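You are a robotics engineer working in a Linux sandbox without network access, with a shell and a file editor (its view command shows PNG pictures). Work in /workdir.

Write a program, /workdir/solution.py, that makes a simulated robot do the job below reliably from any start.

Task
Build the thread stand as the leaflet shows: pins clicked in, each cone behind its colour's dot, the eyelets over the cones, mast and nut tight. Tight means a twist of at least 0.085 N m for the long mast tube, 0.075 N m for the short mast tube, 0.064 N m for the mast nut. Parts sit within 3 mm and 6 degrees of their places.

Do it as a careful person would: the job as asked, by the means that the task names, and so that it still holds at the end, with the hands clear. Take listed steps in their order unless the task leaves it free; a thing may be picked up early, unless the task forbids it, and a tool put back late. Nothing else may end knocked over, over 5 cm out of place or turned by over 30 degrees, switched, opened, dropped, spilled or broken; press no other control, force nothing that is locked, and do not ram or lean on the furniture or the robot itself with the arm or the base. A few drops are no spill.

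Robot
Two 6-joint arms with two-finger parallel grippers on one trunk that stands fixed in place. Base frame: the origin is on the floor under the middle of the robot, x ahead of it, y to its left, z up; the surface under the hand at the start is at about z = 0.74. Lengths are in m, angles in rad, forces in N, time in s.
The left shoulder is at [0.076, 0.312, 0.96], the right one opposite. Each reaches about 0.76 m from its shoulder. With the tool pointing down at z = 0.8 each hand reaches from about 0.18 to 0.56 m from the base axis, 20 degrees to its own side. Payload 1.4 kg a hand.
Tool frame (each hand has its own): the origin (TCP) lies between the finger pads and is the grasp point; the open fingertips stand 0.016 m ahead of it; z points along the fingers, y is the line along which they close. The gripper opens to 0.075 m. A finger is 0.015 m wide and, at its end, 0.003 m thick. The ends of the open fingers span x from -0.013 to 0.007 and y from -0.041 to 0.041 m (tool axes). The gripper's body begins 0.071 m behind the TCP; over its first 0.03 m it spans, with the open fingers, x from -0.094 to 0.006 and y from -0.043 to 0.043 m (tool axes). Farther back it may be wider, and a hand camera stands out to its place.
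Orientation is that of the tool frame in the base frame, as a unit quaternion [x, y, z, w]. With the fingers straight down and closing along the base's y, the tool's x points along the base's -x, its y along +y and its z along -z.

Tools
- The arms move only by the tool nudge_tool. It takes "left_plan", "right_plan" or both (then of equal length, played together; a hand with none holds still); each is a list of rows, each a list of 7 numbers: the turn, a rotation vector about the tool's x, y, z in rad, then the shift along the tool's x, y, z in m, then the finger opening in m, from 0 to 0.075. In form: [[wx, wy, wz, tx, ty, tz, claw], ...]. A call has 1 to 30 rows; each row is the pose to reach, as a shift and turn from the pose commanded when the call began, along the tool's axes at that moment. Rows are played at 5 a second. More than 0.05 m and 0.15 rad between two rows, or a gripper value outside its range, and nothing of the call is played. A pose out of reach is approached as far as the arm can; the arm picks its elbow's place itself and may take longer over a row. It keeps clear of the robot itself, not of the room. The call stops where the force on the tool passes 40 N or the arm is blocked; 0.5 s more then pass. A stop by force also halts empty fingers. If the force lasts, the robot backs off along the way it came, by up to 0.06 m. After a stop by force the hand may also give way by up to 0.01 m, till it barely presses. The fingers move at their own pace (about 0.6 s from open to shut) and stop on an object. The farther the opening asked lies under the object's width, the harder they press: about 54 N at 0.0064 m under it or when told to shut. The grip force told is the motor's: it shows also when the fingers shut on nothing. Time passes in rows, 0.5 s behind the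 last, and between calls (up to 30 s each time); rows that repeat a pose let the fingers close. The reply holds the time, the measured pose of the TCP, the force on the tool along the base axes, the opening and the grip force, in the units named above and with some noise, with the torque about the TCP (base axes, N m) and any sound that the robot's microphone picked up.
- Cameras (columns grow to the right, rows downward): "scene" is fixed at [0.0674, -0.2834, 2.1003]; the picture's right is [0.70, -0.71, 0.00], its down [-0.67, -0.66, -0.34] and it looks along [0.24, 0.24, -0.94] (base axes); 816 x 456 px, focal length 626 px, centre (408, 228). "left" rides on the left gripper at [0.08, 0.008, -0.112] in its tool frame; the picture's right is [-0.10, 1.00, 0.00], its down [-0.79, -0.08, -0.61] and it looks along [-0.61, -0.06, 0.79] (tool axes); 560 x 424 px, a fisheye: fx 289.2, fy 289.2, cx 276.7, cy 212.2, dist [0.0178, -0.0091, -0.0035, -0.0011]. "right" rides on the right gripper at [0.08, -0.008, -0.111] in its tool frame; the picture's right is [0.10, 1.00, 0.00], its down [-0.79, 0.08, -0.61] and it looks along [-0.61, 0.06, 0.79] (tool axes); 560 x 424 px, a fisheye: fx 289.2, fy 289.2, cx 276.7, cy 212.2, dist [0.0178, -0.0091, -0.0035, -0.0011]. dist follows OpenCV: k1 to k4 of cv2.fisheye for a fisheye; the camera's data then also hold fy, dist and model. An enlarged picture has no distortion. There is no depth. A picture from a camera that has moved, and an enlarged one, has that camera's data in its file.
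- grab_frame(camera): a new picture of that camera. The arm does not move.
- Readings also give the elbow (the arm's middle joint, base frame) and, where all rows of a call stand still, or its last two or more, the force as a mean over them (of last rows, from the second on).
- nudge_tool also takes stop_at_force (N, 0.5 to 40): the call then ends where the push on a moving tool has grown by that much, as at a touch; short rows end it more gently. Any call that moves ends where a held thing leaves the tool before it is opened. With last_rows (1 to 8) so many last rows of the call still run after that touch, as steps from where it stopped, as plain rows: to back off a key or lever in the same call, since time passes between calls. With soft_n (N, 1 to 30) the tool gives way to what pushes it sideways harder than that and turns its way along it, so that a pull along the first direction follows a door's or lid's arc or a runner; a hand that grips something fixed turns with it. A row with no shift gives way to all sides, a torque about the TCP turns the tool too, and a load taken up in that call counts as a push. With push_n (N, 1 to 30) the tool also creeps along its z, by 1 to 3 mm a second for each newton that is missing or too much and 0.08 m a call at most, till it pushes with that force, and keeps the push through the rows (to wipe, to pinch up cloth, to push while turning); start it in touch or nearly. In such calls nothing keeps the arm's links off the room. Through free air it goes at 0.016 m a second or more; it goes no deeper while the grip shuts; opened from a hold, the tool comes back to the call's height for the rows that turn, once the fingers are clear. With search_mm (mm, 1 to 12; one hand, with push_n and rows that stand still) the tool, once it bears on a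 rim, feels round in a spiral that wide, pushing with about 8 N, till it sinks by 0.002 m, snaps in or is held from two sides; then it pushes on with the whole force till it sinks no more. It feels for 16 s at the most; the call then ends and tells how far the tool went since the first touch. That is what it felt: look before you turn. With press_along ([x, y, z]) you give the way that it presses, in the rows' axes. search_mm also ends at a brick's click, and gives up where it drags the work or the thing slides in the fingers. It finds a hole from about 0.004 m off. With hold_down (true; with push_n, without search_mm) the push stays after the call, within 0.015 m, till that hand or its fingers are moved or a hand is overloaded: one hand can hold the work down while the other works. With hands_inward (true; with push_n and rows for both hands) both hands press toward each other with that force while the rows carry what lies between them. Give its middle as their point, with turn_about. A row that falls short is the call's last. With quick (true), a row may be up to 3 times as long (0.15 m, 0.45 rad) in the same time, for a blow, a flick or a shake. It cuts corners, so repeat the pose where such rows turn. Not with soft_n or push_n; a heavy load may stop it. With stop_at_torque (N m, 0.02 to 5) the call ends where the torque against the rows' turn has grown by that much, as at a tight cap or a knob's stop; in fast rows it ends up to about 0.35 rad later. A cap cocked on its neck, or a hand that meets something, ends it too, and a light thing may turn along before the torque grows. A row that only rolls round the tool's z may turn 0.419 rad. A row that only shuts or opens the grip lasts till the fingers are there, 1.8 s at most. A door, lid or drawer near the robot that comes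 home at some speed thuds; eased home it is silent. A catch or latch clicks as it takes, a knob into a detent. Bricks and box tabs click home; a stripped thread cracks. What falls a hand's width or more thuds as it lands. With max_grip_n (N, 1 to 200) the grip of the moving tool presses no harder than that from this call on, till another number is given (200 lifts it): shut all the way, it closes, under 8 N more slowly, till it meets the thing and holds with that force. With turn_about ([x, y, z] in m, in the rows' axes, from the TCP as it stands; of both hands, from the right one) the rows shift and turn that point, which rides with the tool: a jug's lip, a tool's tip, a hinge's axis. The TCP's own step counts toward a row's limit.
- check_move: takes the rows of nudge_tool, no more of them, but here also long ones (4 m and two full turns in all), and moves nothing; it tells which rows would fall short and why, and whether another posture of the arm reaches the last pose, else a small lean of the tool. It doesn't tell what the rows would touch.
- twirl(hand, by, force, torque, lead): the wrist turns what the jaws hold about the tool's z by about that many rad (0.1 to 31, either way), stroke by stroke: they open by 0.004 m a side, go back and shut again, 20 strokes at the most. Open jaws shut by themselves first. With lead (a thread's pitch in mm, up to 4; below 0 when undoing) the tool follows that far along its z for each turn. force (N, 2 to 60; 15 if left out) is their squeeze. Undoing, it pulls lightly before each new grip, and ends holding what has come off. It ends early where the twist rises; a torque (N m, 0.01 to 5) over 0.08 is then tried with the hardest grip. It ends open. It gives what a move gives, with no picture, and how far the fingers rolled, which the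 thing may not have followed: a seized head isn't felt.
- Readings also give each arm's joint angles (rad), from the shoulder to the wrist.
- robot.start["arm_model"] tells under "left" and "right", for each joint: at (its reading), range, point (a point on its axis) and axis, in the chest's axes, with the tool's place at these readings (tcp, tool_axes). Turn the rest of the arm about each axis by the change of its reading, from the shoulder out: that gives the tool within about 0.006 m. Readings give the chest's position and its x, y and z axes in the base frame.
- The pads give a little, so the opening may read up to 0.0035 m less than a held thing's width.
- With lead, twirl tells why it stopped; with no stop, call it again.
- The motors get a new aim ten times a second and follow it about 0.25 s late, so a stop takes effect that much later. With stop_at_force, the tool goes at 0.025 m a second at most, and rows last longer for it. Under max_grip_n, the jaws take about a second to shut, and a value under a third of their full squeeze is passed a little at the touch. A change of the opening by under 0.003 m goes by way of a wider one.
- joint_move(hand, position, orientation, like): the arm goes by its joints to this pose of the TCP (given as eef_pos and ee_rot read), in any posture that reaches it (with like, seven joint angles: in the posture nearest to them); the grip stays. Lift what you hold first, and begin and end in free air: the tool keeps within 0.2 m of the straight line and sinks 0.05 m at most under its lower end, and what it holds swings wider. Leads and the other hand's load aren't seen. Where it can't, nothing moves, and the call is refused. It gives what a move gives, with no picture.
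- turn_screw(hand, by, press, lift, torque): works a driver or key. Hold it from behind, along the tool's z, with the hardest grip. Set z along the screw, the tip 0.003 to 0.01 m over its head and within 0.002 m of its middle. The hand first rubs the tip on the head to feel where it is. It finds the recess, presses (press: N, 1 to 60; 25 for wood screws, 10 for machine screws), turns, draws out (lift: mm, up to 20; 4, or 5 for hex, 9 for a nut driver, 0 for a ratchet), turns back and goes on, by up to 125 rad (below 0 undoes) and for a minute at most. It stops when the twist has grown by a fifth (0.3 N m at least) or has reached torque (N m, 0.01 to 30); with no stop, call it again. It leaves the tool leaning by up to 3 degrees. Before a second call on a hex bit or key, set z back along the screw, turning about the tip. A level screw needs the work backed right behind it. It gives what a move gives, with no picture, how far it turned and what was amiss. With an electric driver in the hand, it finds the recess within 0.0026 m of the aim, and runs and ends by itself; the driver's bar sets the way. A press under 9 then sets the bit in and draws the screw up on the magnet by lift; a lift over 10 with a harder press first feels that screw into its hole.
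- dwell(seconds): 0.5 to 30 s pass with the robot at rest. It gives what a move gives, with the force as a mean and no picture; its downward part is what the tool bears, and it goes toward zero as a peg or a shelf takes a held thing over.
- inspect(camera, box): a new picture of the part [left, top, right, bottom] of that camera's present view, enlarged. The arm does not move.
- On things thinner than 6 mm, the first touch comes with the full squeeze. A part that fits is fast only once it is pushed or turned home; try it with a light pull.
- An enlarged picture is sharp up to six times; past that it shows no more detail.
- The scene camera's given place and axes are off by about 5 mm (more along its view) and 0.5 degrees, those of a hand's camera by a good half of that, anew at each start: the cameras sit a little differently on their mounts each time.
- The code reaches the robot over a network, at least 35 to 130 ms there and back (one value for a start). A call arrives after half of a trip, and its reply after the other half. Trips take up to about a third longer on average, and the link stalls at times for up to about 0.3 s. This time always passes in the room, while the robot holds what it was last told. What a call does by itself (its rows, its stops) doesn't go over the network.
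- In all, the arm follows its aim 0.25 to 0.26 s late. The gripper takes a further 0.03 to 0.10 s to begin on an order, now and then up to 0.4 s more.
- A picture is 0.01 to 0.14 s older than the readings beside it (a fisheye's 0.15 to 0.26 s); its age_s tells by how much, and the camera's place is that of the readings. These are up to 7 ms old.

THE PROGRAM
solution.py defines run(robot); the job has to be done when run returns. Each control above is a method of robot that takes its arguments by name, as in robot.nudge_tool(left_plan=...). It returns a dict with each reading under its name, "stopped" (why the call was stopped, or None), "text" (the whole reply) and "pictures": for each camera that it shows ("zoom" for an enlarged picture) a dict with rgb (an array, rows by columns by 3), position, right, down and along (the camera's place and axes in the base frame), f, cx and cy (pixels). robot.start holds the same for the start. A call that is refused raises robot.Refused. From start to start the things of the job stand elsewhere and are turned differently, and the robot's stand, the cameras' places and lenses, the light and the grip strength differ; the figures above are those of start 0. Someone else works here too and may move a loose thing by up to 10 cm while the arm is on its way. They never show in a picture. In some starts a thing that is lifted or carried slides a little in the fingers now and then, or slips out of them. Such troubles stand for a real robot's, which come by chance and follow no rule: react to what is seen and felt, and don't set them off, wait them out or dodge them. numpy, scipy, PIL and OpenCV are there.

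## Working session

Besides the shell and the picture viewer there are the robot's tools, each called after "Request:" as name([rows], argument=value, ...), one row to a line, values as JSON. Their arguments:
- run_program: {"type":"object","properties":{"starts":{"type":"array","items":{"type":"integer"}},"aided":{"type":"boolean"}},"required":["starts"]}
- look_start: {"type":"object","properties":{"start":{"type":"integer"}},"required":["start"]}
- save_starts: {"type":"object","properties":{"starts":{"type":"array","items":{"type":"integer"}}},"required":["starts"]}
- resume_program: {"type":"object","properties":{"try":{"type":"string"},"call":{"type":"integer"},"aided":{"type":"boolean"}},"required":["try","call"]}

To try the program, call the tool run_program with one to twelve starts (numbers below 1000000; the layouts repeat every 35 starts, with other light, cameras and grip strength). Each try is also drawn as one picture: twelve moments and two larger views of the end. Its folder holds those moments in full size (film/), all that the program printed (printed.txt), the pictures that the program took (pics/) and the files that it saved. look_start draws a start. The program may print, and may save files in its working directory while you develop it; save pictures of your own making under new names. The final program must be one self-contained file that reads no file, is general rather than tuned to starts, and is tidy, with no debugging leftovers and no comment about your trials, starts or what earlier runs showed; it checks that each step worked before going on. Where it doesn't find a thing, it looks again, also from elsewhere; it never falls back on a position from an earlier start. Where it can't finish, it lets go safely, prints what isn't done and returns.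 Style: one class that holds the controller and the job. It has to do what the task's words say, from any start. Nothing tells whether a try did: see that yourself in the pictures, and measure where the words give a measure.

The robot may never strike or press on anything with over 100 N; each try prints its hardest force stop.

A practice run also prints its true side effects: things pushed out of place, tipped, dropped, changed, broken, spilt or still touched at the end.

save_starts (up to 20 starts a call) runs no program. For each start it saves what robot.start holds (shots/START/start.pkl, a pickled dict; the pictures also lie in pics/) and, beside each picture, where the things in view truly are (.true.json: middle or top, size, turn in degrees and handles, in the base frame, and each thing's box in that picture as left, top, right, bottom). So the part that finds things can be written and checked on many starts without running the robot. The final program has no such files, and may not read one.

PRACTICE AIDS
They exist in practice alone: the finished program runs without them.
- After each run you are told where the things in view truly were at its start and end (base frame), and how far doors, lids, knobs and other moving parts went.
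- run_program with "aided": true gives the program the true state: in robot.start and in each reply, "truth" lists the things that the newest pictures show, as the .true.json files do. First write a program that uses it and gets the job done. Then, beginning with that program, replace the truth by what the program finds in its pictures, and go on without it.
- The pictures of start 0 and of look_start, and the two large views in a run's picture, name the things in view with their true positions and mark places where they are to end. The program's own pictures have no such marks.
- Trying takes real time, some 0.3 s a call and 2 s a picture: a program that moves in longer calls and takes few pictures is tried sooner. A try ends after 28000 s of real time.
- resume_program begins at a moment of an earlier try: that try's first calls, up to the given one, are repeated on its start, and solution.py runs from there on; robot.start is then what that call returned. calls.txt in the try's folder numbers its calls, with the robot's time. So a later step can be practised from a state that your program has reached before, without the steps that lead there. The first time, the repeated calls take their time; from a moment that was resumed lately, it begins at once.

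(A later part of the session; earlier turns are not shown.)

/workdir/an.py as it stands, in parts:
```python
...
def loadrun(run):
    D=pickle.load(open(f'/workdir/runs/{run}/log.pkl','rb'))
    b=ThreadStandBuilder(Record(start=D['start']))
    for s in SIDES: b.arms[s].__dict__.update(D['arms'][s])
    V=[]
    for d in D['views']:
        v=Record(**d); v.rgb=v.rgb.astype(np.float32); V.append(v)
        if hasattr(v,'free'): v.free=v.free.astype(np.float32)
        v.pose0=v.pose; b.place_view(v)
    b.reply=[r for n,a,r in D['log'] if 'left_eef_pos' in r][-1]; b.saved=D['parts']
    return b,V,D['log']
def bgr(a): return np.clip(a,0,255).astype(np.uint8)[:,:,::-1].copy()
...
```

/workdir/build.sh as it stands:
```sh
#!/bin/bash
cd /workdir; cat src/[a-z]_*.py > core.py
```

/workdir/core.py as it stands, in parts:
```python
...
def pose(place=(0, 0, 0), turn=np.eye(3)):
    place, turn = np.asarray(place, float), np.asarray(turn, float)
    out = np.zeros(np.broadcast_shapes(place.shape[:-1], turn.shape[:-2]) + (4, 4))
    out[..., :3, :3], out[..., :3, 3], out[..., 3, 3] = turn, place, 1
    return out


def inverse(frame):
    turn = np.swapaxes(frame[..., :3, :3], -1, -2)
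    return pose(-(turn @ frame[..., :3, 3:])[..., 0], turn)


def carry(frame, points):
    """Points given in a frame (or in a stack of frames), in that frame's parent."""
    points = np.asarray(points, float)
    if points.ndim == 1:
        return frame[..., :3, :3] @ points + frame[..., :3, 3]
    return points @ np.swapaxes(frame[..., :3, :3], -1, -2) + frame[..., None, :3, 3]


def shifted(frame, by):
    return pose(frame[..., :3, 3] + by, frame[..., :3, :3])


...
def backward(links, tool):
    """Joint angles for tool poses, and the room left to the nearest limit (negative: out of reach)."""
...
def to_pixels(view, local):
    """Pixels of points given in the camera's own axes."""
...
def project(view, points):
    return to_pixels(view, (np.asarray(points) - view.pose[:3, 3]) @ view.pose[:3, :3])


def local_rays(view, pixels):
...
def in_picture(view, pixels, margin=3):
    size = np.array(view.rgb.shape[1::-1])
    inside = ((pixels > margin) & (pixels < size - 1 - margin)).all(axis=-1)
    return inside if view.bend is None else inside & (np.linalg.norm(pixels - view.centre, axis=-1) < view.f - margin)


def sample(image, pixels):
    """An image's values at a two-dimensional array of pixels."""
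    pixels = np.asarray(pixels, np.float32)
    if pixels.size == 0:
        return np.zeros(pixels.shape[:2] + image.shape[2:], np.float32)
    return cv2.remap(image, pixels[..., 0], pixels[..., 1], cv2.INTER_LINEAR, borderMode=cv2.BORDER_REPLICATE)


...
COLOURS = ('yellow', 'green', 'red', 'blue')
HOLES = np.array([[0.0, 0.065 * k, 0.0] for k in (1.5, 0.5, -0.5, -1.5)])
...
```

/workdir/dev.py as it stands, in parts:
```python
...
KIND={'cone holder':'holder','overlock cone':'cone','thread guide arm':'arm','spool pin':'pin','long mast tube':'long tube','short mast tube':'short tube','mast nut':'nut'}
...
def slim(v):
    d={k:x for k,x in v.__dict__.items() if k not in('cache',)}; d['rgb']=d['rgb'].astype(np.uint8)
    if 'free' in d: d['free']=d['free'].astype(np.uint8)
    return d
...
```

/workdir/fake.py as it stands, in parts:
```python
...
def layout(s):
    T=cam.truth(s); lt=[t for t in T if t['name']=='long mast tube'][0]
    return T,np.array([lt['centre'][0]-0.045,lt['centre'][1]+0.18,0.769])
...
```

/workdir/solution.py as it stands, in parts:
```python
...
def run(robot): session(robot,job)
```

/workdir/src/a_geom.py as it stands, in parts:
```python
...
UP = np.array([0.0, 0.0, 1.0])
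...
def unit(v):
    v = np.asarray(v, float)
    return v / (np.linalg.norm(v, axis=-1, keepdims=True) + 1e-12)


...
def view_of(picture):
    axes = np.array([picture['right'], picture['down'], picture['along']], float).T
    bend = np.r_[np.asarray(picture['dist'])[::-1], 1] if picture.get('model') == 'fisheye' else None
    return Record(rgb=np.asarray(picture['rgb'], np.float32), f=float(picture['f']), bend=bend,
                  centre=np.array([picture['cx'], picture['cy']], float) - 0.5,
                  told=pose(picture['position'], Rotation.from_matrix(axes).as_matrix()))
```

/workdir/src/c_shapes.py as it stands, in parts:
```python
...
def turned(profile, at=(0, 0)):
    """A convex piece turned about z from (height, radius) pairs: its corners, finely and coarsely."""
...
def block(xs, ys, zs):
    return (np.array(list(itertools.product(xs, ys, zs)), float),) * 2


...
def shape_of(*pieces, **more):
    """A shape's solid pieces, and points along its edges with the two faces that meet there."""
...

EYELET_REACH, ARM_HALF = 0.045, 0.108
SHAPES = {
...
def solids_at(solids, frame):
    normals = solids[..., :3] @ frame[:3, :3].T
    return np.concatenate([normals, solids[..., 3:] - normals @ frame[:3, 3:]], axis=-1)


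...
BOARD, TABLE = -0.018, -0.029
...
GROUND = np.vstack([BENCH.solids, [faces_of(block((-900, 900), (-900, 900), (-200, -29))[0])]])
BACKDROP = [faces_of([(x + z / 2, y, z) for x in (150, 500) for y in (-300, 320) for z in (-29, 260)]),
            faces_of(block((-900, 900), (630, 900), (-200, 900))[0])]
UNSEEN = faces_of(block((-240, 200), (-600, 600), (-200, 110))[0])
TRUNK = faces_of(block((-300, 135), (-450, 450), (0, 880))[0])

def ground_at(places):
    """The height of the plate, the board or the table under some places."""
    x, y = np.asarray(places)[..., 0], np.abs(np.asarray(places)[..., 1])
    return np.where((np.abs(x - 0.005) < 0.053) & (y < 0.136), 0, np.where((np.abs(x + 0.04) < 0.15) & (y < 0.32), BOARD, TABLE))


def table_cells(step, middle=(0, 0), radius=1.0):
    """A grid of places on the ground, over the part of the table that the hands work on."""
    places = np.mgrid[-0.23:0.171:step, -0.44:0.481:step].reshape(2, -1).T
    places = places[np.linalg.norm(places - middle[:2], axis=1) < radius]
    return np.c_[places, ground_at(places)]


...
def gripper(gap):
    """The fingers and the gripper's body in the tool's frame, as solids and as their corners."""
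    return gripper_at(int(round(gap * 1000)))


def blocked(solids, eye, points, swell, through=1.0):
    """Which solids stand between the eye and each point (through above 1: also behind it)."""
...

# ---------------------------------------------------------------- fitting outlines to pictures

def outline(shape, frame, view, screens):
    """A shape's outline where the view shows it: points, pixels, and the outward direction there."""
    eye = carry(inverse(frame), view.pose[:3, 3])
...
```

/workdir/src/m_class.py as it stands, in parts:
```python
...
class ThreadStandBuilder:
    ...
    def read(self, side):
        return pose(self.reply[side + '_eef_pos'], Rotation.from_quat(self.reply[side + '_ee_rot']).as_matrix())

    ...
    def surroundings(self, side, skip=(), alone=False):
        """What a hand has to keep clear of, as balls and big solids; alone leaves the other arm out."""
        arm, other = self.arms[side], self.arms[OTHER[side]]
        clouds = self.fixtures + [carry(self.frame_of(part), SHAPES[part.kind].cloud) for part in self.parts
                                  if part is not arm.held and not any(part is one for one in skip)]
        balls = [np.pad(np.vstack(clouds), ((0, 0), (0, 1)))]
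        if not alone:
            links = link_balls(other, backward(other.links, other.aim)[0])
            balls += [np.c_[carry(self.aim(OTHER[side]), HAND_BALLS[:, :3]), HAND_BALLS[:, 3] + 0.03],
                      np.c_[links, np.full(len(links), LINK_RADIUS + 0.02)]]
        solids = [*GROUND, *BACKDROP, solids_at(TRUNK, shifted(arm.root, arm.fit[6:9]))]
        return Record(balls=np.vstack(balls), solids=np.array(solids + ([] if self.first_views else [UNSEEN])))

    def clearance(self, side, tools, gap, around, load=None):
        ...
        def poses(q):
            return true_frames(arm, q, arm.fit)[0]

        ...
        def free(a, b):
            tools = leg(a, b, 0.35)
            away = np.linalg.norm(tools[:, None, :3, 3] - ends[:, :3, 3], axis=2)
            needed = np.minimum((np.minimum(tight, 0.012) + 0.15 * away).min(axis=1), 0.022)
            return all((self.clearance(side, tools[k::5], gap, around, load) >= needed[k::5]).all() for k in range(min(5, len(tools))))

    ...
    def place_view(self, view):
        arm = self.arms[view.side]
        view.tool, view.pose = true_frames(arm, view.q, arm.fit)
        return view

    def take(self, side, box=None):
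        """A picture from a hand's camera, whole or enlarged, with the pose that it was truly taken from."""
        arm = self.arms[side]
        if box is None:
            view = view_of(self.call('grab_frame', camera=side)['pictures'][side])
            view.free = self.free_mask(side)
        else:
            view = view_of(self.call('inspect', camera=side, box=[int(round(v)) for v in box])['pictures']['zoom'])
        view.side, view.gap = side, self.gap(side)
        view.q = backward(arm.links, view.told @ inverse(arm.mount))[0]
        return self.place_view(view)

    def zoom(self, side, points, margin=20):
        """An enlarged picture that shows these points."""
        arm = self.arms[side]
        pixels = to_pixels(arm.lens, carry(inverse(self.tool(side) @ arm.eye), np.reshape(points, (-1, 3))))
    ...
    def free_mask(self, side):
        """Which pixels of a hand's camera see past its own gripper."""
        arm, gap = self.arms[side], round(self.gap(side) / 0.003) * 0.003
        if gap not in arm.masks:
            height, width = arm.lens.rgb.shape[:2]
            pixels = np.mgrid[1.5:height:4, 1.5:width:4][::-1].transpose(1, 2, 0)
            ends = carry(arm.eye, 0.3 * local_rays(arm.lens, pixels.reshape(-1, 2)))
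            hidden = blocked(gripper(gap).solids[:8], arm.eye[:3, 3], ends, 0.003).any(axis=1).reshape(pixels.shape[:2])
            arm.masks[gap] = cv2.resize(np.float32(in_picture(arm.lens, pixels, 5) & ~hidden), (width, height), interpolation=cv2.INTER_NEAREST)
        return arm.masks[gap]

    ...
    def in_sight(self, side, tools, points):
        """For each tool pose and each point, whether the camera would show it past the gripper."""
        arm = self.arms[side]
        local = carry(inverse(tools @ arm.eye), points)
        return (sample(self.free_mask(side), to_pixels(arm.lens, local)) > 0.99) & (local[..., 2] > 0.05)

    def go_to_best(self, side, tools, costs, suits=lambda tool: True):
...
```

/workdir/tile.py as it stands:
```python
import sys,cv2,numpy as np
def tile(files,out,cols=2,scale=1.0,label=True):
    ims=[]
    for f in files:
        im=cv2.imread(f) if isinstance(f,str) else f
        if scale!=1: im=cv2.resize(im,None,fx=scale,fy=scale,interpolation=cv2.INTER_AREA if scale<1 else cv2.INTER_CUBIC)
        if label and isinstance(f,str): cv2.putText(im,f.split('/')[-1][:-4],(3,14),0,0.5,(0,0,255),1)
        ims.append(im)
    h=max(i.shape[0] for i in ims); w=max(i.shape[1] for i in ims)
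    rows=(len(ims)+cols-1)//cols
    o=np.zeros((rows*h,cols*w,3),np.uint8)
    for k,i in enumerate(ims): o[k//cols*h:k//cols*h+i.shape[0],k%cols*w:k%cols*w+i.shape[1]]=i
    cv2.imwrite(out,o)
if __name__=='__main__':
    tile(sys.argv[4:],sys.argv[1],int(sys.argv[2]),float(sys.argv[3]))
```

View /tmp/t1.png

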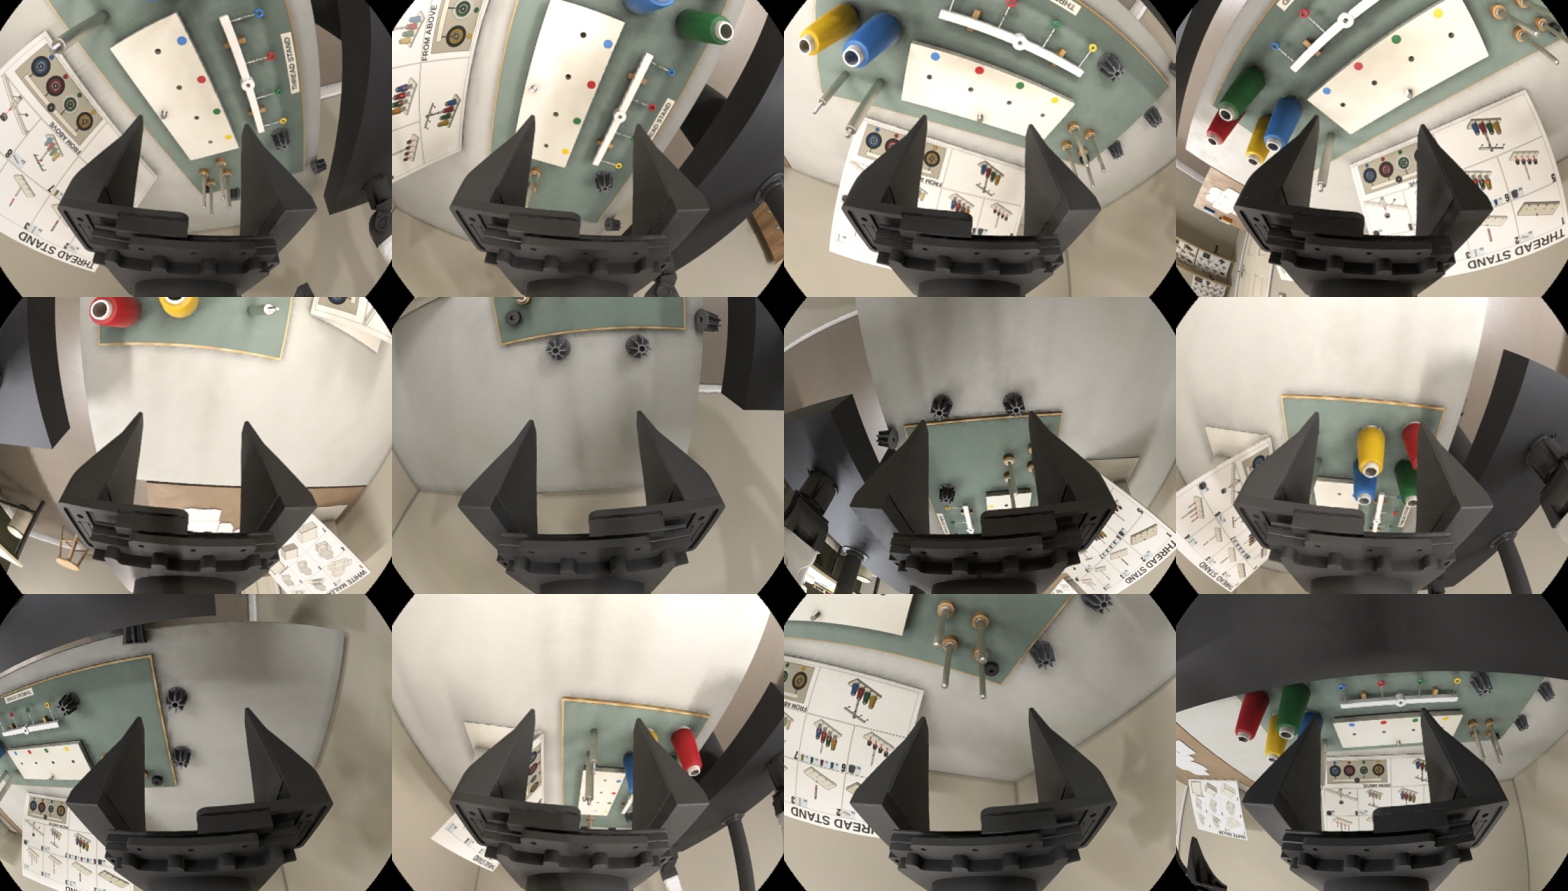

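```bash
cd /workdir && python3 - <<'E'
import sys; sys.path.insert(0,'/workdir')
from an import *
b,V,L=loadrun('019_start42')
ims=[]
for k in (9,12,13,16,17,19):
    v=V[k]; a=b.arms[v.side]; R=shifted(a.root,a.fit[6:9]); im=bgr(255*(v.rgb/255)**0.55)
    t=np.linspace(0,1,80)[:,None]
    def line(p,q,c):
        P=carry(R,np.array(p)+t*(np.array(q)-p))
        for x in project(v,P): cv2.circle(im,tuple(np.rint(x).astype(int)),1,c,-1)
    for z,c in ((0.88,(0,0,255)),(0.82,(0,255,0))):
        line([.135,-.45,z],[.135,.45,z],c); line([.135,.45,z],[-.1,.45,z],c); line([.135,-.45,z],[-.1,-.45,z],c)
    ims.append(im); print(k,carry(inverse(R),v.pose[:3,3]))
tile(ims,'/tmp/t1.png',3,0.95)
E
```

```text
9 [ 0.404 -0.115  1.069]
12 [ 0.36  -0.267  1.078]
13 [0.396 0.295 1.063]
16 [0.196 0.399 1.061]
17 [ 0.462 -0.523  1.052]
19 [ 0.029 -0.026  1.004]
```

View /tmp/t1.png

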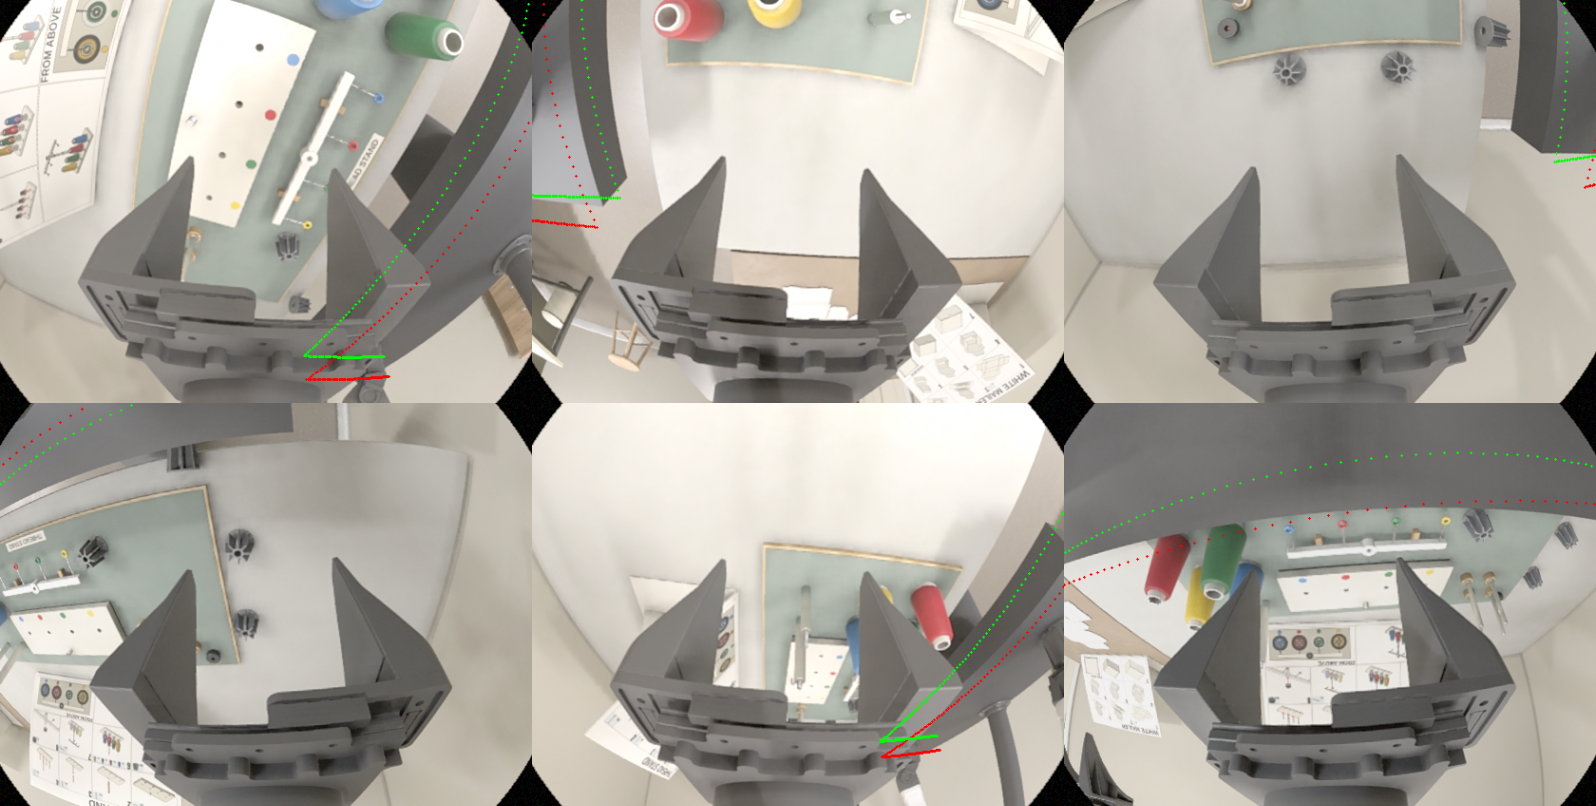

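```bash
cd /workdir && sed -i 's/TRUNK = faces_of(block((-300, 135), (-450, 450), (0, 880))\[0\])/TRUNK = faces_of(block((-300, 157), (-450, 450), (770, 862))[0])/' src/c_shapes.py && python3 - <<'E'
s=open('/workdir/src/m_class.py').read()
s=s.replace("""        solids = [*GROUND, *BACKDROP, solids_at(TRUNK, shifted(arm.root, arm.fit[6:9]))]
        return Record(balls=np.vstack(balls), solids=np.array(solids + ([] if self.first_views else [UNSEEN])))
""","""        solids = [*GROUND, *BACKDROP, *self.trunk(side)]
        return Record(balls=np.vstack(balls), solids=np.array(solids + ([] if self.first_views else [UNSEEN])))

    def trunk(self, side):
        arm = self.arms[side]
        return solids_at(TRUNK[None], shifted(arm.root, arm.fit[6:9]))
""")
s=s.replace("""            view.free = self.free_mask(side)
        else:""","""        else:""")
s=s.replace("""        view.q = backward(arm.links, view.told @ inverse(arm.mount))[0]
        return self.place_view(view)
""","""        view.q = backward(arm.links, view.told @ inverse(arm.mount))[0]
        self.place_view(view)
        if box is None:
            view.free = self.free_mask(side) * unhidden(view, view.pose, self.trunk(side))
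        return view
""")
a=s.index("        if gap not in arm.masks:"); e=s.index("        return arm.masks[gap]")
s=s[:a]+"""        if gap not in arm.masks:
            arm.masks[gap] = unhidden(arm.lens, arm.eye, gripper(gap).solids[:8])
"""+s[e:]
s=s.replace("""        return (sample(self.free_mask(side), to_pixels(arm.lens, local)) > 0.99) & (local[..., 2] > 0.05)
""","""        shown = (sample(self.free_mask(side), to_pixels(arm.lens, local)) > 0.99) & (local[..., 2] > 0.05)
        for row, eye in zip(shown, (tools @ arm.eye)[:, :3, 3]):
            row[row] = ~blocked(self.trunk(side), eye, points[row], 0.005)[:, 0]
        return shown
""")
open('/workdir/src/m_class.py','w').write(s)
s=open('/workdir/src/c_shapes.py').read()
s=s.replace("""

# ---------------------------------------------------------------- fitting outlines to pictures
""",'''

def unhidden(lens, camera, solids):
    """A mask of the pixels that see past some solids."""
    height, width = lens.rgb.shape[:2]
    pixels = np.mgrid[1.5:height:4, 1.5:width:4][::-1].transpose(1, 2, 0)
    hidden = blocked(solids, camera[:3, 3], carry(camera, local_rays(lens, pixels.reshape(-1, 2))), 0.003).any(axis=1)
    mask = in_picture(lens, pixels, 5) & ~hidden.reshape(pixels.shape[:2])
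    return cv2.resize(np.float32(mask), (width, height), interpolation=cv2.INTER_NEAREST)


# ---------------------------------------------------------------- fitting outlines to pictures
''')
open('/workdir/src/c_shapes.py','w').write(s)
s=open('/workdir/an.py').read()
s=s.replace("""        if hasattr(v,'free'): v.free=v.free.astype(np.float32)
        v.pose0=v.pose; b.place_view(v)""","""        v.pose0=v.pose; b.place_view(v)
        if hasattr(v,'free'): v.free=v.free.astype(np.float32)*unhidden(v,v.pose,b.trunk(v.side))""")
s+='''
def truth_of(run):
    import fake
    T,O=fake.layout(int(run.split('start')[1])%35); out=[]
    for t in T:
        if t['name'] in KIND:
            k=KIND[t['name']]; c=np.array(t['centre'])-O; col=None
            if k=='cone': col=[['green','red'],['blue','yellow']][int(c[0]>-0.098)][int(c[1]<-0.222)]
            out.append(Record(kind=k,centre=c,tilt=t['tilt'],yaw=t['yaw'],colour=col))
    return out
'''
open('/workdir/an.py','w').write(s)
E
./build.sh; python3 - <<'E'
import sys; sys.path.insert(0,'/workdir')
from an import *
import collections
for r in ('41','42','52','65','58'):
    b,V,L=loadrun('019_start'+r); T=truth_of('019_start'+r); S=collections.defaultdict(list)
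    T+=[Record(kind='board',centre=np.array(c),colour=None) for c in ([-0.05,0.16,BOARD],[-0.17,0.12,BOARD],[0.09,0.0,BOARD],[0.09,-0.1,BOARD])]+[Record(kind='table',centre=np.array(c),colour=None) for c in ([0,0.44,TABLE],[0,-0.36,TABLE])]+[Record(kind='cup',centre=np.array([0.005-0.01,0.18,-0.01]),colour=None)]
    for v in V:
        im=cv2.GaussianBlur(v.rgb,(0,0),1.5); val=im.max(axis=2); bg=cv2.morphologyEx(val,cv2.MORPH_CLOSE,np.ones((75,75),np.uint8))
        for t in T:
            p=project(v,t.centre-([0,0,0.02] if t.kind=='cone' else 0))[None,None]
            if sample(v.free,p)[0,0]>0.99 and np.linalg.norm(t.centre-v.pose[:3,3])<0.4:
                c=sample(im,p)[0,0]+8; S[t.colour or t.kind].append([np.log(c[0]/c[1]),np.log(c[2]/c[1]),c.max()-8,(sample(val,p)/sample(bg,p))[0,0]])
    print('==',r)
    for k in ('yellow','green','red','blue','holder','nut','board','table','cup'):
        if S[k]: a=np.array(S[k]); print('  %-7s'%k,len(a),' | '.join(' '.join('%.2f'%x for x in np.percentile(a[:,j],[15,50,85])) for j in range(4)))
E
```

```text
== 41
  yellow  6 0.22 0.26 0.28 | -1.40 -1.25 -0.99 | 88.03 126.35 199.04 | 0.40 0.85 0.99
  green   7 -0.50 -0.48 -0.44 | -0.53 -0.51 -0.50 | 45.09 51.15 61.71 | 0.35 0.36 0.43
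  red     7 0.80 1.19 1.32 | -0.16 -0.04 0.02 | 61.97 98.20 159.73 | 0.41 0.53 0.82
  blue    8 -0.45 -0.41 -0.37 | 0.31 0.32 0.34 | 72.25 83.54 107.75 | 0.47 0.59 0.62
  holder  13 0.04 0.05 0.07 | -0.05 -0.04 -0.02 | 59.15 71.81 82.12 | 0.39 0.46 0.52
  nut     3 0.05 0.07 0.08 | -0.05 -0.05 -0.05 | 38.81 48.36 51.45 | 0.23 0.30 0.33
  board   27 -0.05 -0.02 -0.01 | -0.12 -0.12 -0.11 | 116.40 138.03 151.63 | 0.59 0.67 0.97
  table   5 0.06 0.09 0.09 | -0.09 -0.08 -0.08 | 157.50 208.02 222.37 | 0.97 0.98 0.99
  cup     7 0.14 0.22 0.25 | -0.41 -0.39 -0.24 | 90.59 99.25 110.19 | 0.60 0.75 0.82
== 42
  yellow  6 0.06 0.20 0.22 | -1.23 -1.12 -0.22 | 92.85 137.46 229.42 | 0.60 0.80 0.96
  green   5 -0.55 -0.53 -0.51 | -0.50 -0.49 -0.46 | 50.61 58.59 72.63 | 0.39 0.40 0.46
  red     3 0.98 1.16 1.17 | -0.01 -0.01 -0.00 | 81.23 106.73 171.65 | 0.47 0.55 0.77
  blue    8 -0.51 -0.45 -0.43 | 0.33 0.34 0.39 | 82.97 97.74 121.32 | 0.61 0.70 0.77
  holder  14 0.01 0.01 0.02 | -0.02 -0.01 0.01 | 58.45 75.29 84.37 | 0.43 0.54 0.68
  nut     2 0.05 0.08 0.11 | -0.11 -0.07 -0.04 | 45.84 49.65 53.46 | 0.28 0.29 0.30
  board   22 -0.07 -0.07 -0.05 | -0.10 -0.09 -0.08 | 130.28 145.32 166.26 | 0.64 0.70 0.93
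  table   6 0.03 0.03 0.04 | -0.08 -0.06 -0.06 | 160.04 199.02 238.15 | 0.99 1.00 1.00
  cup     6 0.09 0.19 0.20 | -0.33 -0.32 -0.21 | 132.57 137.87 153.26 | 0.80 0.81 0.84
== 52
  yellow  5 0.11 0.18 0.18 | -1.17 -1.07 -0.65 | 105.07 158.91 171.39 | 0.67 0.95 0.98
  green   4 -0.60 -0.58 -0.57 | -0.39 -0.39 -0.36 | 47.29 51.92 58.23 | 0.35 0.38 0.39
  red     4 1.08 1.11 1.17 | 0.07 0.10 0.14 | 82.37 89.74 119.96 | 0.44 0.53 0.77
  blue    6 -0.58 -0.52 -0.50 | 0.43 0.45 0.48 | 78.23 82.21 105.21 | 0.58 0.66 0.78
  holder  15 -0.05 -0.04 -0.03 | 0.06 0.07 0.10 | 45.19 58.09 76.44 | 0.34 0.47 0.58
  nut     2 -0.05 -0.04 -0.02 | -0.05 -0.00 0.04 | 35.36 48.03 60.71 | 0.28 0.36 0.45
  board   27 -0.13 -0.12 -0.12 | -0.01 0.01 0.01 | 107.80 122.88 133.49 | 0.65 0.70 0.88
  table   6 -0.01 -0.01 -0.01 | 0.01 0.02 0.03 | 142.04 164.97 181.47 | 0.98 0.99 1.00
  cup     7 0.07 0.10 0.15 | -0.25 -0.18 -0.15 | 86.33 110.42 127.91 | 0.69 0.81 0.89
== 65
  yellow  7 0.21 0.23 0.24 | -1.27 -1.25 -1.11 | 90.13 119.77 150.19 | 0.55 0.65 0.93
  green   4 -0.57 -0.54 -0.52 | -0.50 -0.49 -0.47 | 44.46 55.26 61.89 | 0.37 0.43 0.57
  red     5 1.20 1.23 1.24 | -0.01 0.02 0.03 | 72.67 91.95 115.71 | 0.50 0.58 0.76
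  blue    7 -0.48 -0.45 -0.44 | 0.35 0.37 0.38 | 86.92 94.20 98.58 | 0.63 0.72 0.76
  holder  17 0.02 0.04 0.05 | -0.02 -0.01 0.02 | 50.27 66.11 75.83 | 0.36 0.45 0.55
  nut     4 0.07 0.10 0.13 | -0.10 -0.08 -0.04 | 67.23 79.58 83.84 | 0.39 0.46 0.53
  board   27 -0.06 -0.05 -0.05 | -0.09 -0.09 -0.08 | 111.81 136.90 149.78 | 0.65 0.68 0.99
  table   6 0.04 0.05 0.05 | -0.06 -0.06 -0.05 | 143.26 172.14 211.80 | 0.97 0.99 1.00
  cup     4 0.10 0.13 0.18 | -0.30 -0.22 -0.19 | 103.89 124.84 144.08 | 0.74 0.85 0.92
== 58
  yellow  5 0.22 0.24 0.25 | -1.30 -1.17 -1.06 | 129.62 172.98 186.95 | 0.76 0.91 0.99
  green   6 -0.54 -0.52 -0.50 | -0.50 -0.48 -0.46 | 46.79 63.62 65.20 | 0.38 0.39 0.43
  red     4 1.10 1.12 1.22 | -0.05 -0.03 -0.01 | 78.04 104.42 127.90 | 0.46 0.58 0.78
  blue    7 -0.47 -0.45 -0.40 | 0.31 0.34 0.36 | 81.46 85.65 121.57 | 0.58 0.67 0.79
  holder  15 0.01 0.01 0.03 | -0.03 -0.02 -0.00 | 48.89 63.08 76.37 | 0.35 0.50 0.58
  nut     4 0.04 0.06 0.09 | -0.08 -0.05 -0.04 | 51.45 60.78 77.80 | 0.29 0.34 0.41
  board   26 -0.08 -0.07 -0.04 | -0.10 -0.10 -0.09 | 122.50 141.58 153.43 | 0.65 0.71 0.95
  table   6 0.03 0.04 0.05 | -0.08 -0.07 -0.06 | 169.68 181.76 205.27 | 0.98 0.98 1.00
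  cup     4 0.10 0.12 0.17 | -0.30 -0.24 -0.21 | 112.30 137.37 150.00 | 0.79 0.92 0.96
```

```bash
cd /workdir && cat > src/d_finding.py <<'E'


# ---------------------------------------------------------------- finding parts in pictures

HUES = {'yellow': (0.22, -1.15), 'green': (-0.55, -0.48), 'red': (1.15, 0.0), 'blue': (-0.47, 0.36)}


def tint(view, name):
    """A map that rises by about 1 from the ground to things of a colour, or to dark ones."""
    if name not in view.maps:
        light = np.log(cv2.GaussianBlur(view.rgb, (0, 0), 0.8) + 8)
        hue = light[..., ::2] - light[..., 1:2]
        if name == 'dark':
            value = -2 * light.max(axis=2) - 3 * np.maximum(np.linalg.norm(hue, axis=2) - 0.25, 0)
        else:
            along = hue @ unit(HUES[name])
            value = np.clip(2.5 * (along - 2 * np.abs(hue @ unit(HUES[name])[::-1].__mul__([1, -1]))) / np.linalg.norm(HUES[name]) - 0.5, 0, 1)
        view.maps[name] = np.float32(value)
    return view.maps[name]


def grain(view):
    """A map of the direction of edges, as a vector at twice their normal's angle, up to 1 long."""
    if 'grain' not in view.maps:
        light = np.log(cv2.GaussianBlur(view.rgb, (0, 0), 0.8) + 25)
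        down, right = np.gradient(light, axis=(0, 1))
        tensor = cv2.GaussianBlur(np.stack([right ** 2 - down ** 2, 2 * right * down, right ** 2 + down ** 2], axis=2).mean(axis=3), (0, 0), 1.2)
        view.maps['grain'] = tensor[..., :2] / (tensor[..., 2:] + 0.012 ** 2)
    return view.maps['grain']


def shown(view, points):
    """Whether a view shows these points near enough to tell anything about them."""
    sight = points - view.pose[:3, 3]
    free = sample(view.free, project(view, points).reshape(-1, 1, 2)).reshape(points.shape[:-1])
    return (free > 0.99) & (np.linalg.norm(sight, axis=-1) < 0.5) & (sight @ view.pose[:3, 2] > 0.04)


def pooled(views, points, measure):
    """The mean of a measure over the views that show each point; a point seen seldom counts less."""
    total, count = np.zeros(len(points)), np.zeros(len(points))
    for view in views:
        rows = np.flatnonzero(shown(view, points))
        if len(rows):
            value, weight = measure(view, rows)
            weight = weight * np.minimum(0.3 / np.linalg.norm(points[rows] - view.pose[:3, 3], axis=1), 1.5)
            total[rows] += value * weight
            count[rows] += weight
    return total / (count + 0.5)


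def circle(count):
    angles = np.arange(count) * 2 * np.pi / count
    return np.c_[np.cos(angles), np.sin(angles)]


def blob_votes(views, name, points, inner, outer):
    """How much each point looks like the middle of a blob of some tint, whose size lies between two radii."""
    def measure(view, rows):
        middle = project(view, points[rows])[:, None]
        scale = view.f / np.linalg.norm(points[rows] - view.pose[:3, 3], axis=1)[:, None, None]
        within = sample(tint(view, name), middle + scale * inner * circle(6)).mean(axis=1)
        round_it = np.sort(sample(tint(view, name), middle + scale * outer * circle(12)), axis=1)[:, 7]
        return np.clip(within - round_it, 0, 1), 1
    return pooled(views, points, measure)


def rod_votes(views, shape, feet, axis):
    """How well the two sides of a shape's shaft show, for each place of its foot."""
    heights = np.linspace(0.017, shape.shaft[0] - 0.004, 7)

    def measure(view, rows):
        line = feet[rows, None] + heights[:, None] * axis
        pixels = project(view, line)
        run = pixels[:, -1] - pixels[:, 0]
        normal = unit(run[:, ::-1] * [1, -1])
        half = (shape.shaft[1] * view.f / np.linalg.norm(line - view.pose[:3, 3], axis=2))[..., None] * normal[:, None]
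        double = np.c_[normal[:, 0] ** 2 - normal[:, 1] ** 2, 2 * normal[:, 0] * normal[:, 1]][:, None]
        one, two = ((sample(grain(view), pixels + sign * half) * double).sum(axis=2) for sign in (1, -1))
        free = sample(view.free, pixels)
        value = ((0.25 * (one + two) + 0.5 * np.minimum(one, two)) * free).sum(axis=1) / (free.sum(axis=1) + 1e-6)
        return np.maximum(value, 0), free.mean(axis=1) * np.minimum(np.linalg.norm(run, axis=1) / 30, 1)
    return pooled(views, feet + heights[3] * axis, measure)


def peaks(points, votes, spacing, least, most):
    """The numbers of the points with most votes, each some way off the ones before."""
    found, votes = [], votes.copy()
    while len(found) < most and votes.max(initial=0) > least:
        found.append(int(np.argmax(votes)))
        votes[np.linalg.norm((points - points[found[-1]])[:, :2], axis=1) < spacing] = 0
    return found


def along_axes(shape, middles, axes):
    """Poses of a round shape from where its middle is and where its axis points."""
    across = unit(np.cross(axes, [0.01, 1, 0.013]))
    turns = np.stack([-across, np.cross(across, axes), axes], axis=-1)
    return pose(middles - turns @ shape.middle, turns)


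def silhouette_scores(shape, name, frames, views):
    """How well a round shape's silhouette parts a tint from the ground, for each of many poses."""
    corners = carry(frames, shape.hull)

    def measure(view, rows):
        pixels = project(view, corners[rows])
        hull = np.take_along_axis(pixels, (pixels @ circle(16).T).argmax(axis=1)[..., None], axis=1)
        sides = np.roll(hull, -1, axis=1) - hull
        rim = np.concatenate([hull + share * sides for share in (0.25, 0.75)], axis=1)
        outward = np.tile(unit(sides[..., ::-1] * [1, -1]), (1, 2, 1))
        step = np.clip(0.0018 * view.f / np.linalg.norm(corners[rows, 0] - view.pose[:3, 3], axis=1), 1.6, 4)[:, None, None]
        without, within, deep = (sample(tint(view, name), places) for places in (
            rim + step * outward, rim - step * outward, 0.5 * (rim + pixels.mean(axis=1, keepdims=True))))
        lengths = np.tile(np.linalg.norm(sides, axis=2), (1, 2))
        weights = lengths * sample(view.free, rim + step * outward)
        value = 0.6 * np.tanh(1.5 * (within - without)) + 0.4 * np.tanh(1.5 * (deep - without))
        return (value * weights).sum(axis=1) / (weights.sum(axis=1) + 1e-6), weights.sum(axis=1) / lengths.sum(axis=1)
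    return pooled(views, carry(frames, shape.middle), measure)


def best_silhouette(shape, name, views, middle, axis, spread, lean):
    """Improves a round shape's pose by trying ever smaller changes of its middle and of its axis."""
    random = np.random.default_rng(0)
    best = np.r_[middle, axis]
    for size in (1, 0.7, 0.45, 0.3, 0.15):
        tries = best + size * random.normal(size=(160, 6)) * np.r_[spread, lean, lean, lean]
        tries[:, 3:] = unit(tries[:, 3:])
        scores = silhouette_scores(shape, name, along_axes(shape, tries[:, :3], tries[:, 3:]), views)
        best = tries[np.argsort(scores)[-8:]].mean(axis=0)
    frame = along_axes(shape, best[:3], unit(best[3:]))
    return Record(frame=frame, score=silhouette_scores(shape, name, frame[None], views)[0])


def rest_on_ground(shape, frame):
    """A pose raised or lowered until the shape just touches the ground."""
    points = carry(frame, shape.cloud)
    return shifted(frame, (ground_at(points) - points[:, 2]).max() * UP)


def blob_pose(shape, name, views, middle):
    """The pose of a round part of some tint near a point: upright, unless another pose fits clearly better."""
    views = sorted((view for view in views if shown(view, middle[None])[0]), key=lambda view: np.linalg.norm(view.pose[:3, 3] - middle))[:6]
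    ground = ground_at(middle)
    standing = best_silhouette(shape, name, views, np.r_[middle[:2], ground + shape.middle[2]], UP, [0.005, 0.005, 0], 0)
    axes = [np.r_[np.sin(tilt) * way, np.cos(tilt)] for tilt, count in ((0, 1), (0.45, 6), (np.pi / 2 + shape.taper, 10), (np.pi, 1)) for way in circle(count)]
    tries = []
    for axis in axes:
        start = carry(rest_on_ground(shape, along_axes(shape, middle, axis)), shape.middle)
        middles = start + np.random.default_rng(0).normal(size=(60, 3)) * [0.004, 0.004, 0.002]
        scores = silhouette_scores(shape, name, along_axes(shape, middles, np.tile(axis, (60, 1))), views)
        tries.append((scores.max(), middles[scores.argmax()], axis))
    others = [best_silhouette(shape, name, views, start, axis, [0.003, 0.003, 0.002], 0.2)
              for _, start, axis in sorted(tries, key=lambda one: -one[0])[:4]]
    other = max(others, key=lambda one: one.score)
    standing.other=other
    return standing
E
python3 - <<'E'
s=open('/workdir/src/d_finding.py').read()
s=s.replace("""            along = hue @ unit(HUES[name])
            value = np.clip(2.5 * (along - 2 * np.abs(hue @ unit(HUES[name])[::-1].__mul__([1, -1]))) / np.linalg.norm(HUES[name]) - 0.5, 0, 1)
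""","""            share = hue @ [1, 1j] / complex(*HUES[name])
            value = np.clip(2.5 * (share.real - 1.5 * np.abs(share.imag)) - 0.5, 0, 1)
""")
open('/workdir/src/d_finding.py','w').write(s)
s=open('/workdir/src/c_shapes.py').read()
a=s.index("EYELET_REACH"); e=s.index("STUD = ")
s=s[:a]+'''def round_hull(*profile):
    """What a round part's silhouette is made from: its two widest rings, and how much it tapers."""
    (low, wide), (high, narrow) = profile
    rings = [(1.017 * r * np.cos(a), 1.017 * r * np.sin(a), z) for z, r in profile for a in np.arange(12) * np.pi / 6]
    return {'hull': np.array(rings) / 1000, 'taper': np.arctan2(wide - narrow, high - low)}


EYELETS = HOLES + [-0.045, 0, 0.007]
SHAPES = {
    'stud': shape_of(turned([(0, 5), (13, 5), (14, 4)]), shade=0),
    'rest': shape_of(turned([(0, 11), (16, 11)]), shade=0),
    'long tube': shape_of(turned([(0, 8.4), (115, 8.4)]), turned([(115, 3.8), (125.7, 3.8), (127, 2.8)]),
                          shade=0, shaft=(0.115, 0.0084), taper=0.0),
    'short tube': shape_of(turned([(0, 7), (80, 7)]), turned([(80, 2.8), (102.7, 2.8), (104, 2)]),
                           shade=0, shaft=(0.08, 0.007), taper=0.0),
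    'pin': shape_of(turned([(0, 2.8), (1.2, 4), (11, 4)]), turned([(11, 7.5), (14, 7.5)]), turned([(14, 4), (95.2, 4), (97, 2.2)]),
                    shade=0, shaft=(0.095, 0.004), taper=0.043),
    'holder': shape_of(turned([(0, 19), (2, 19), (33, 14.6), (34, 13.6)]), shade=1, **round_hull((0, 19), (34, 14.4))),
    'cone': shape_of(turned([(0, 22), (6, 22)]), turned([(6, 25), (9, 26), (87, 18.5), (90, 16.5)]),
                     turned([(90, 12), (100, 11)]), shade=0, **round_hull((7, 26), (88, 18))),
    'nut': shape_of(turned([(0, 10), (2, 12), (13, 12), (14, 11)]), shade=1, **round_hull((0.5, 11.8), (13.7, 11.8))),
    'arm': shape_of(turned([(0, 9), (14, 9)]), block((-6, 6), (-108, -6), (3, 11)), block((-6, 6), (6, 108), (3, 11)),
                    *(turned([(5.5, 6), (8.5, 6)], at) for at in EYELETS[:, :2] * 1000), shade=0),
}
'''+s[e:]
open('/workdir/src/c_shapes.py','w').write(s)
s=open('/workdir/src/a_geom.py').read()
s=s.replace("f=float(picture['f']), bend=bend,","f=float(picture['f']), bend=bend, maps={},")
open('/workdir/src/a_geom.py','w').write(s)
s=open('/workdir/an.py').read()
s=s.replace("v.pose0=v.pose;","v.maps={}; v.pose0=v.pose;")
open('/workdir/an.py','w').write(s)
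s=open('/workdir/dev.py').read()
s=s.replace("('cache',)","('maps',)")
open('/workdir/dev.py','w').write(s)
E
./build.sh; cat > /tmp/q.py <<'E'
import sys; sys.path.insert(0,'/workdir')
from an import *
ims=[]
for r in sys.argv[1:]:
    b,V,L=loadrun('019_start'+r); T=truth_of('019_start'+r); C=table_cells(0.004); print('==',r,len(C))
    def show(tag,P,votes,sp,n,kinds,t0):
        ks=peaks(P,votes,sp,0.1,n); out=[]
        for k in ks:
            d=[np.linalg.norm((t.centre-P[k])[:2]) for t in T]; t=T[int(np.argmin(d))]
            out.append('%.2f%s'%(votes[k],'*' if min(d)<0.012 and t.kind in kinds else '('+t.kind[:3]+')' if min(d)<0.03 else ''))
        print('  %-10s %.1fs'%(tag,time.time()-t0),' '.join(out))
    t0=time.time(); show('holder',C,blob_votes(V,'dark',C+0.017*UP,0.008,0.029),0.03,9,['holder'],t0)
    t0=time.time(); show('nut',C,blob_votes(V,'dark',C+0.007*UP,0.005,0.017),0.03,9,['nut'],t0)
    for c in COLOURS: t0=time.time(); show(c,C,blob_votes(V,c,C+0.04*UP,0.008,0.06),0.05,3,['cone'],t0)
    for k in ('pin','long tube','short tube'): t0=time.time(); show(k,C,rod_votes(V,SHAPES[k],C,UP),0.02,10,[k],t0)
E
python3 /tmp/q.py 41 42 52 65 58
```

```text
== 41 23331
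  holder     1.2s 0.92* 0.90* 0.87* 0.77(hol) 0.71(con) 0.71(nut) 0.65 0.64 0.61(hol)
  nut        0.5s 0.88* 0.67(hol) 0.65(hol) 0.65(hol) 0.63(con) 0.61(con) 0.60(con) 0.47 0.47(lon)
  yellow     0.7s 0.89(con) 0.59 0.43
  green      0.8s 0.90* 0.45 0.20
  red        0.8s 0.84(con) 0.36 0.26
  blue       0.8s 0.95* 0.44 0.13
  pin        2.2s 0.62(lon) 0.59 0.56* 0.55* 0.54* 0.53 0.53(con) 0.52(sho) 0.50(con) 0.49*
  long tube  0.8s 0.50* 0.40(con) 0.39 0.38 0.37 0.35 0.35(sho) 0.34 0.33 0.30
  short tube 0.7s 0.60* 0.56(lon) 0.53 0.49 0.42 0.39 0.39 0.37 0.37 0.36(con)
== 42 23331
  holder     0.9s 0.92* 0.91* 0.90* 0.86* 0.81(nut) 0.78 0.62 0.57 0.56
  nut        0.4s 0.83* 0.66(hol) 0.65(con) 0.64(con) 0.64(hol) 0.61(hol) 0.56(hol) 0.55(con) 0.49(lon)
  yellow     0.7s 0.85* 0.44 0.23
  green      0.7s 0.94(con) 0.59 0.22
  red        0.7s 0.71(con) 0.34 0.28
  blue       0.7s 0.91(con) 0.40(con) 0.18
  pin        1.8s 0.53(lon) 0.52* 0.49 0.48 0.48* 0.47(con) 0.47 0.44 0.43(sho) 0.42*
  long tube  0.7s 0.50 0.48* 0.36 0.34(sho) 0.33 0.31 0.28(lon) 0.26 0.26 0.25
  short tube 0.7s 0.57 0.49(lon) 0.49* 0.47 0.44 0.39 0.38 0.38(sho) 0.34 0.33
== 52 23331
  holder     0.8s 0.92* 0.88(hol) 0.86(hol) 0.82(hol) 0.78(hol) 0.75(hol) 0.66(nut) 0.66(hol) 0.65
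  nut        0.3s 0.84(hol) 0.82* 0.65(hol) 0.62(hol) 0.59(hol) 0.59(con) 0.58(con) 0.50(con) 0.48(lon)
  yellow     0.6s 0.86* 0.45 0.24
  green      0.6s 0.87* 0.46 0.18
  red        0.5s 0.77(con) 0.34 0.23
  blue       0.5s 0.93* 0.42 0.13
  pin        1.3s 0.61(lon) 0.55 0.48* 0.48 0.43(con) 0.43(con) 0.42(sho) 0.41(con) 0.40(con) 0.40
  long tube  0.6s 0.53* 0.40 0.37(sho) 0.31 0.30(con) 0.29 0.28 0.28 0.28 0.26
  short tube 0.6s 0.56 0.55(lon) 0.51* 0.40 0.37(con) 0.35 0.34(sho) 0.34 0.33 0.33
== 65 23331
  holder     0.8s 0.94* 0.91* 0.88(hol) 0.87(hol) 0.79(hol) 0.76 0.75(nut) 0.71(hol) 0.70
  nut        0.3s 0.86(hol) 0.83(hol) 0.74* 0.70(hol) 0.65(con) 0.65(hol) 0.57 0.56(lon) 0.54(con)
  yellow     0.5s 0.89(con) 0.42 0.29
  green      0.5s 0.92* 0.32 0.29
  red        0.5s 0.88* 0.30 0.23
  blue       0.5s 0.93(con) 0.25 0.21
  pin        1.3s 0.58 0.57(lon) 0.56* 0.54 0.48 0.47(sho) 0.44 0.43* 0.43* 0.42*
  long tube  0.5s 0.42* 0.40(sho) 0.38 0.34 0.32 0.32 0.29(con) 0.27(sho) 0.26 0.23
  short tube 0.6s 0.64* 0.61 0.58 0.50(lon) 0.42 0.42(sho) 0.41 0.33(pin) 0.32 0.32
== 58 23331
  holder     1.2s 0.94* 0.90* 0.88* 0.85(hol) 0.79 0.78(nut) 0.70 0.64 0.64(hol)
  nut        0.4s 0.84* 0.71(hol) 0.64(hol) 0.63(hol) 0.58(con) 0.56(hol) 0.54(con) 0.53(lon) 0.49(con)
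  yellow     0.6s 0.90* 0.36 0.31
  green      0.6s 0.93* 0.35 0.18
  red        0.7s 0.87(con) 0.32 0.20
  blue       0.6s 0.89(con) 0.34 0.14
  pin        1.9s 0.57 0.55(lon) 0.54 0.53(sho) 0.50* 0.50* 0.48(con) 0.47* 0.44 0.43(con)
  long tube  0.8s 0.58* 0.49 0.49 0.40(sho) 0.39 0.34(sho) 0.31(lon) 0.29 0.27 0.26
  short tube 0.9s 0.64* 0.63 0.60(lon) 0.57 0.45(sho) 0.42 0.37(lon) 0.33 0.33 0.32(sho)
```

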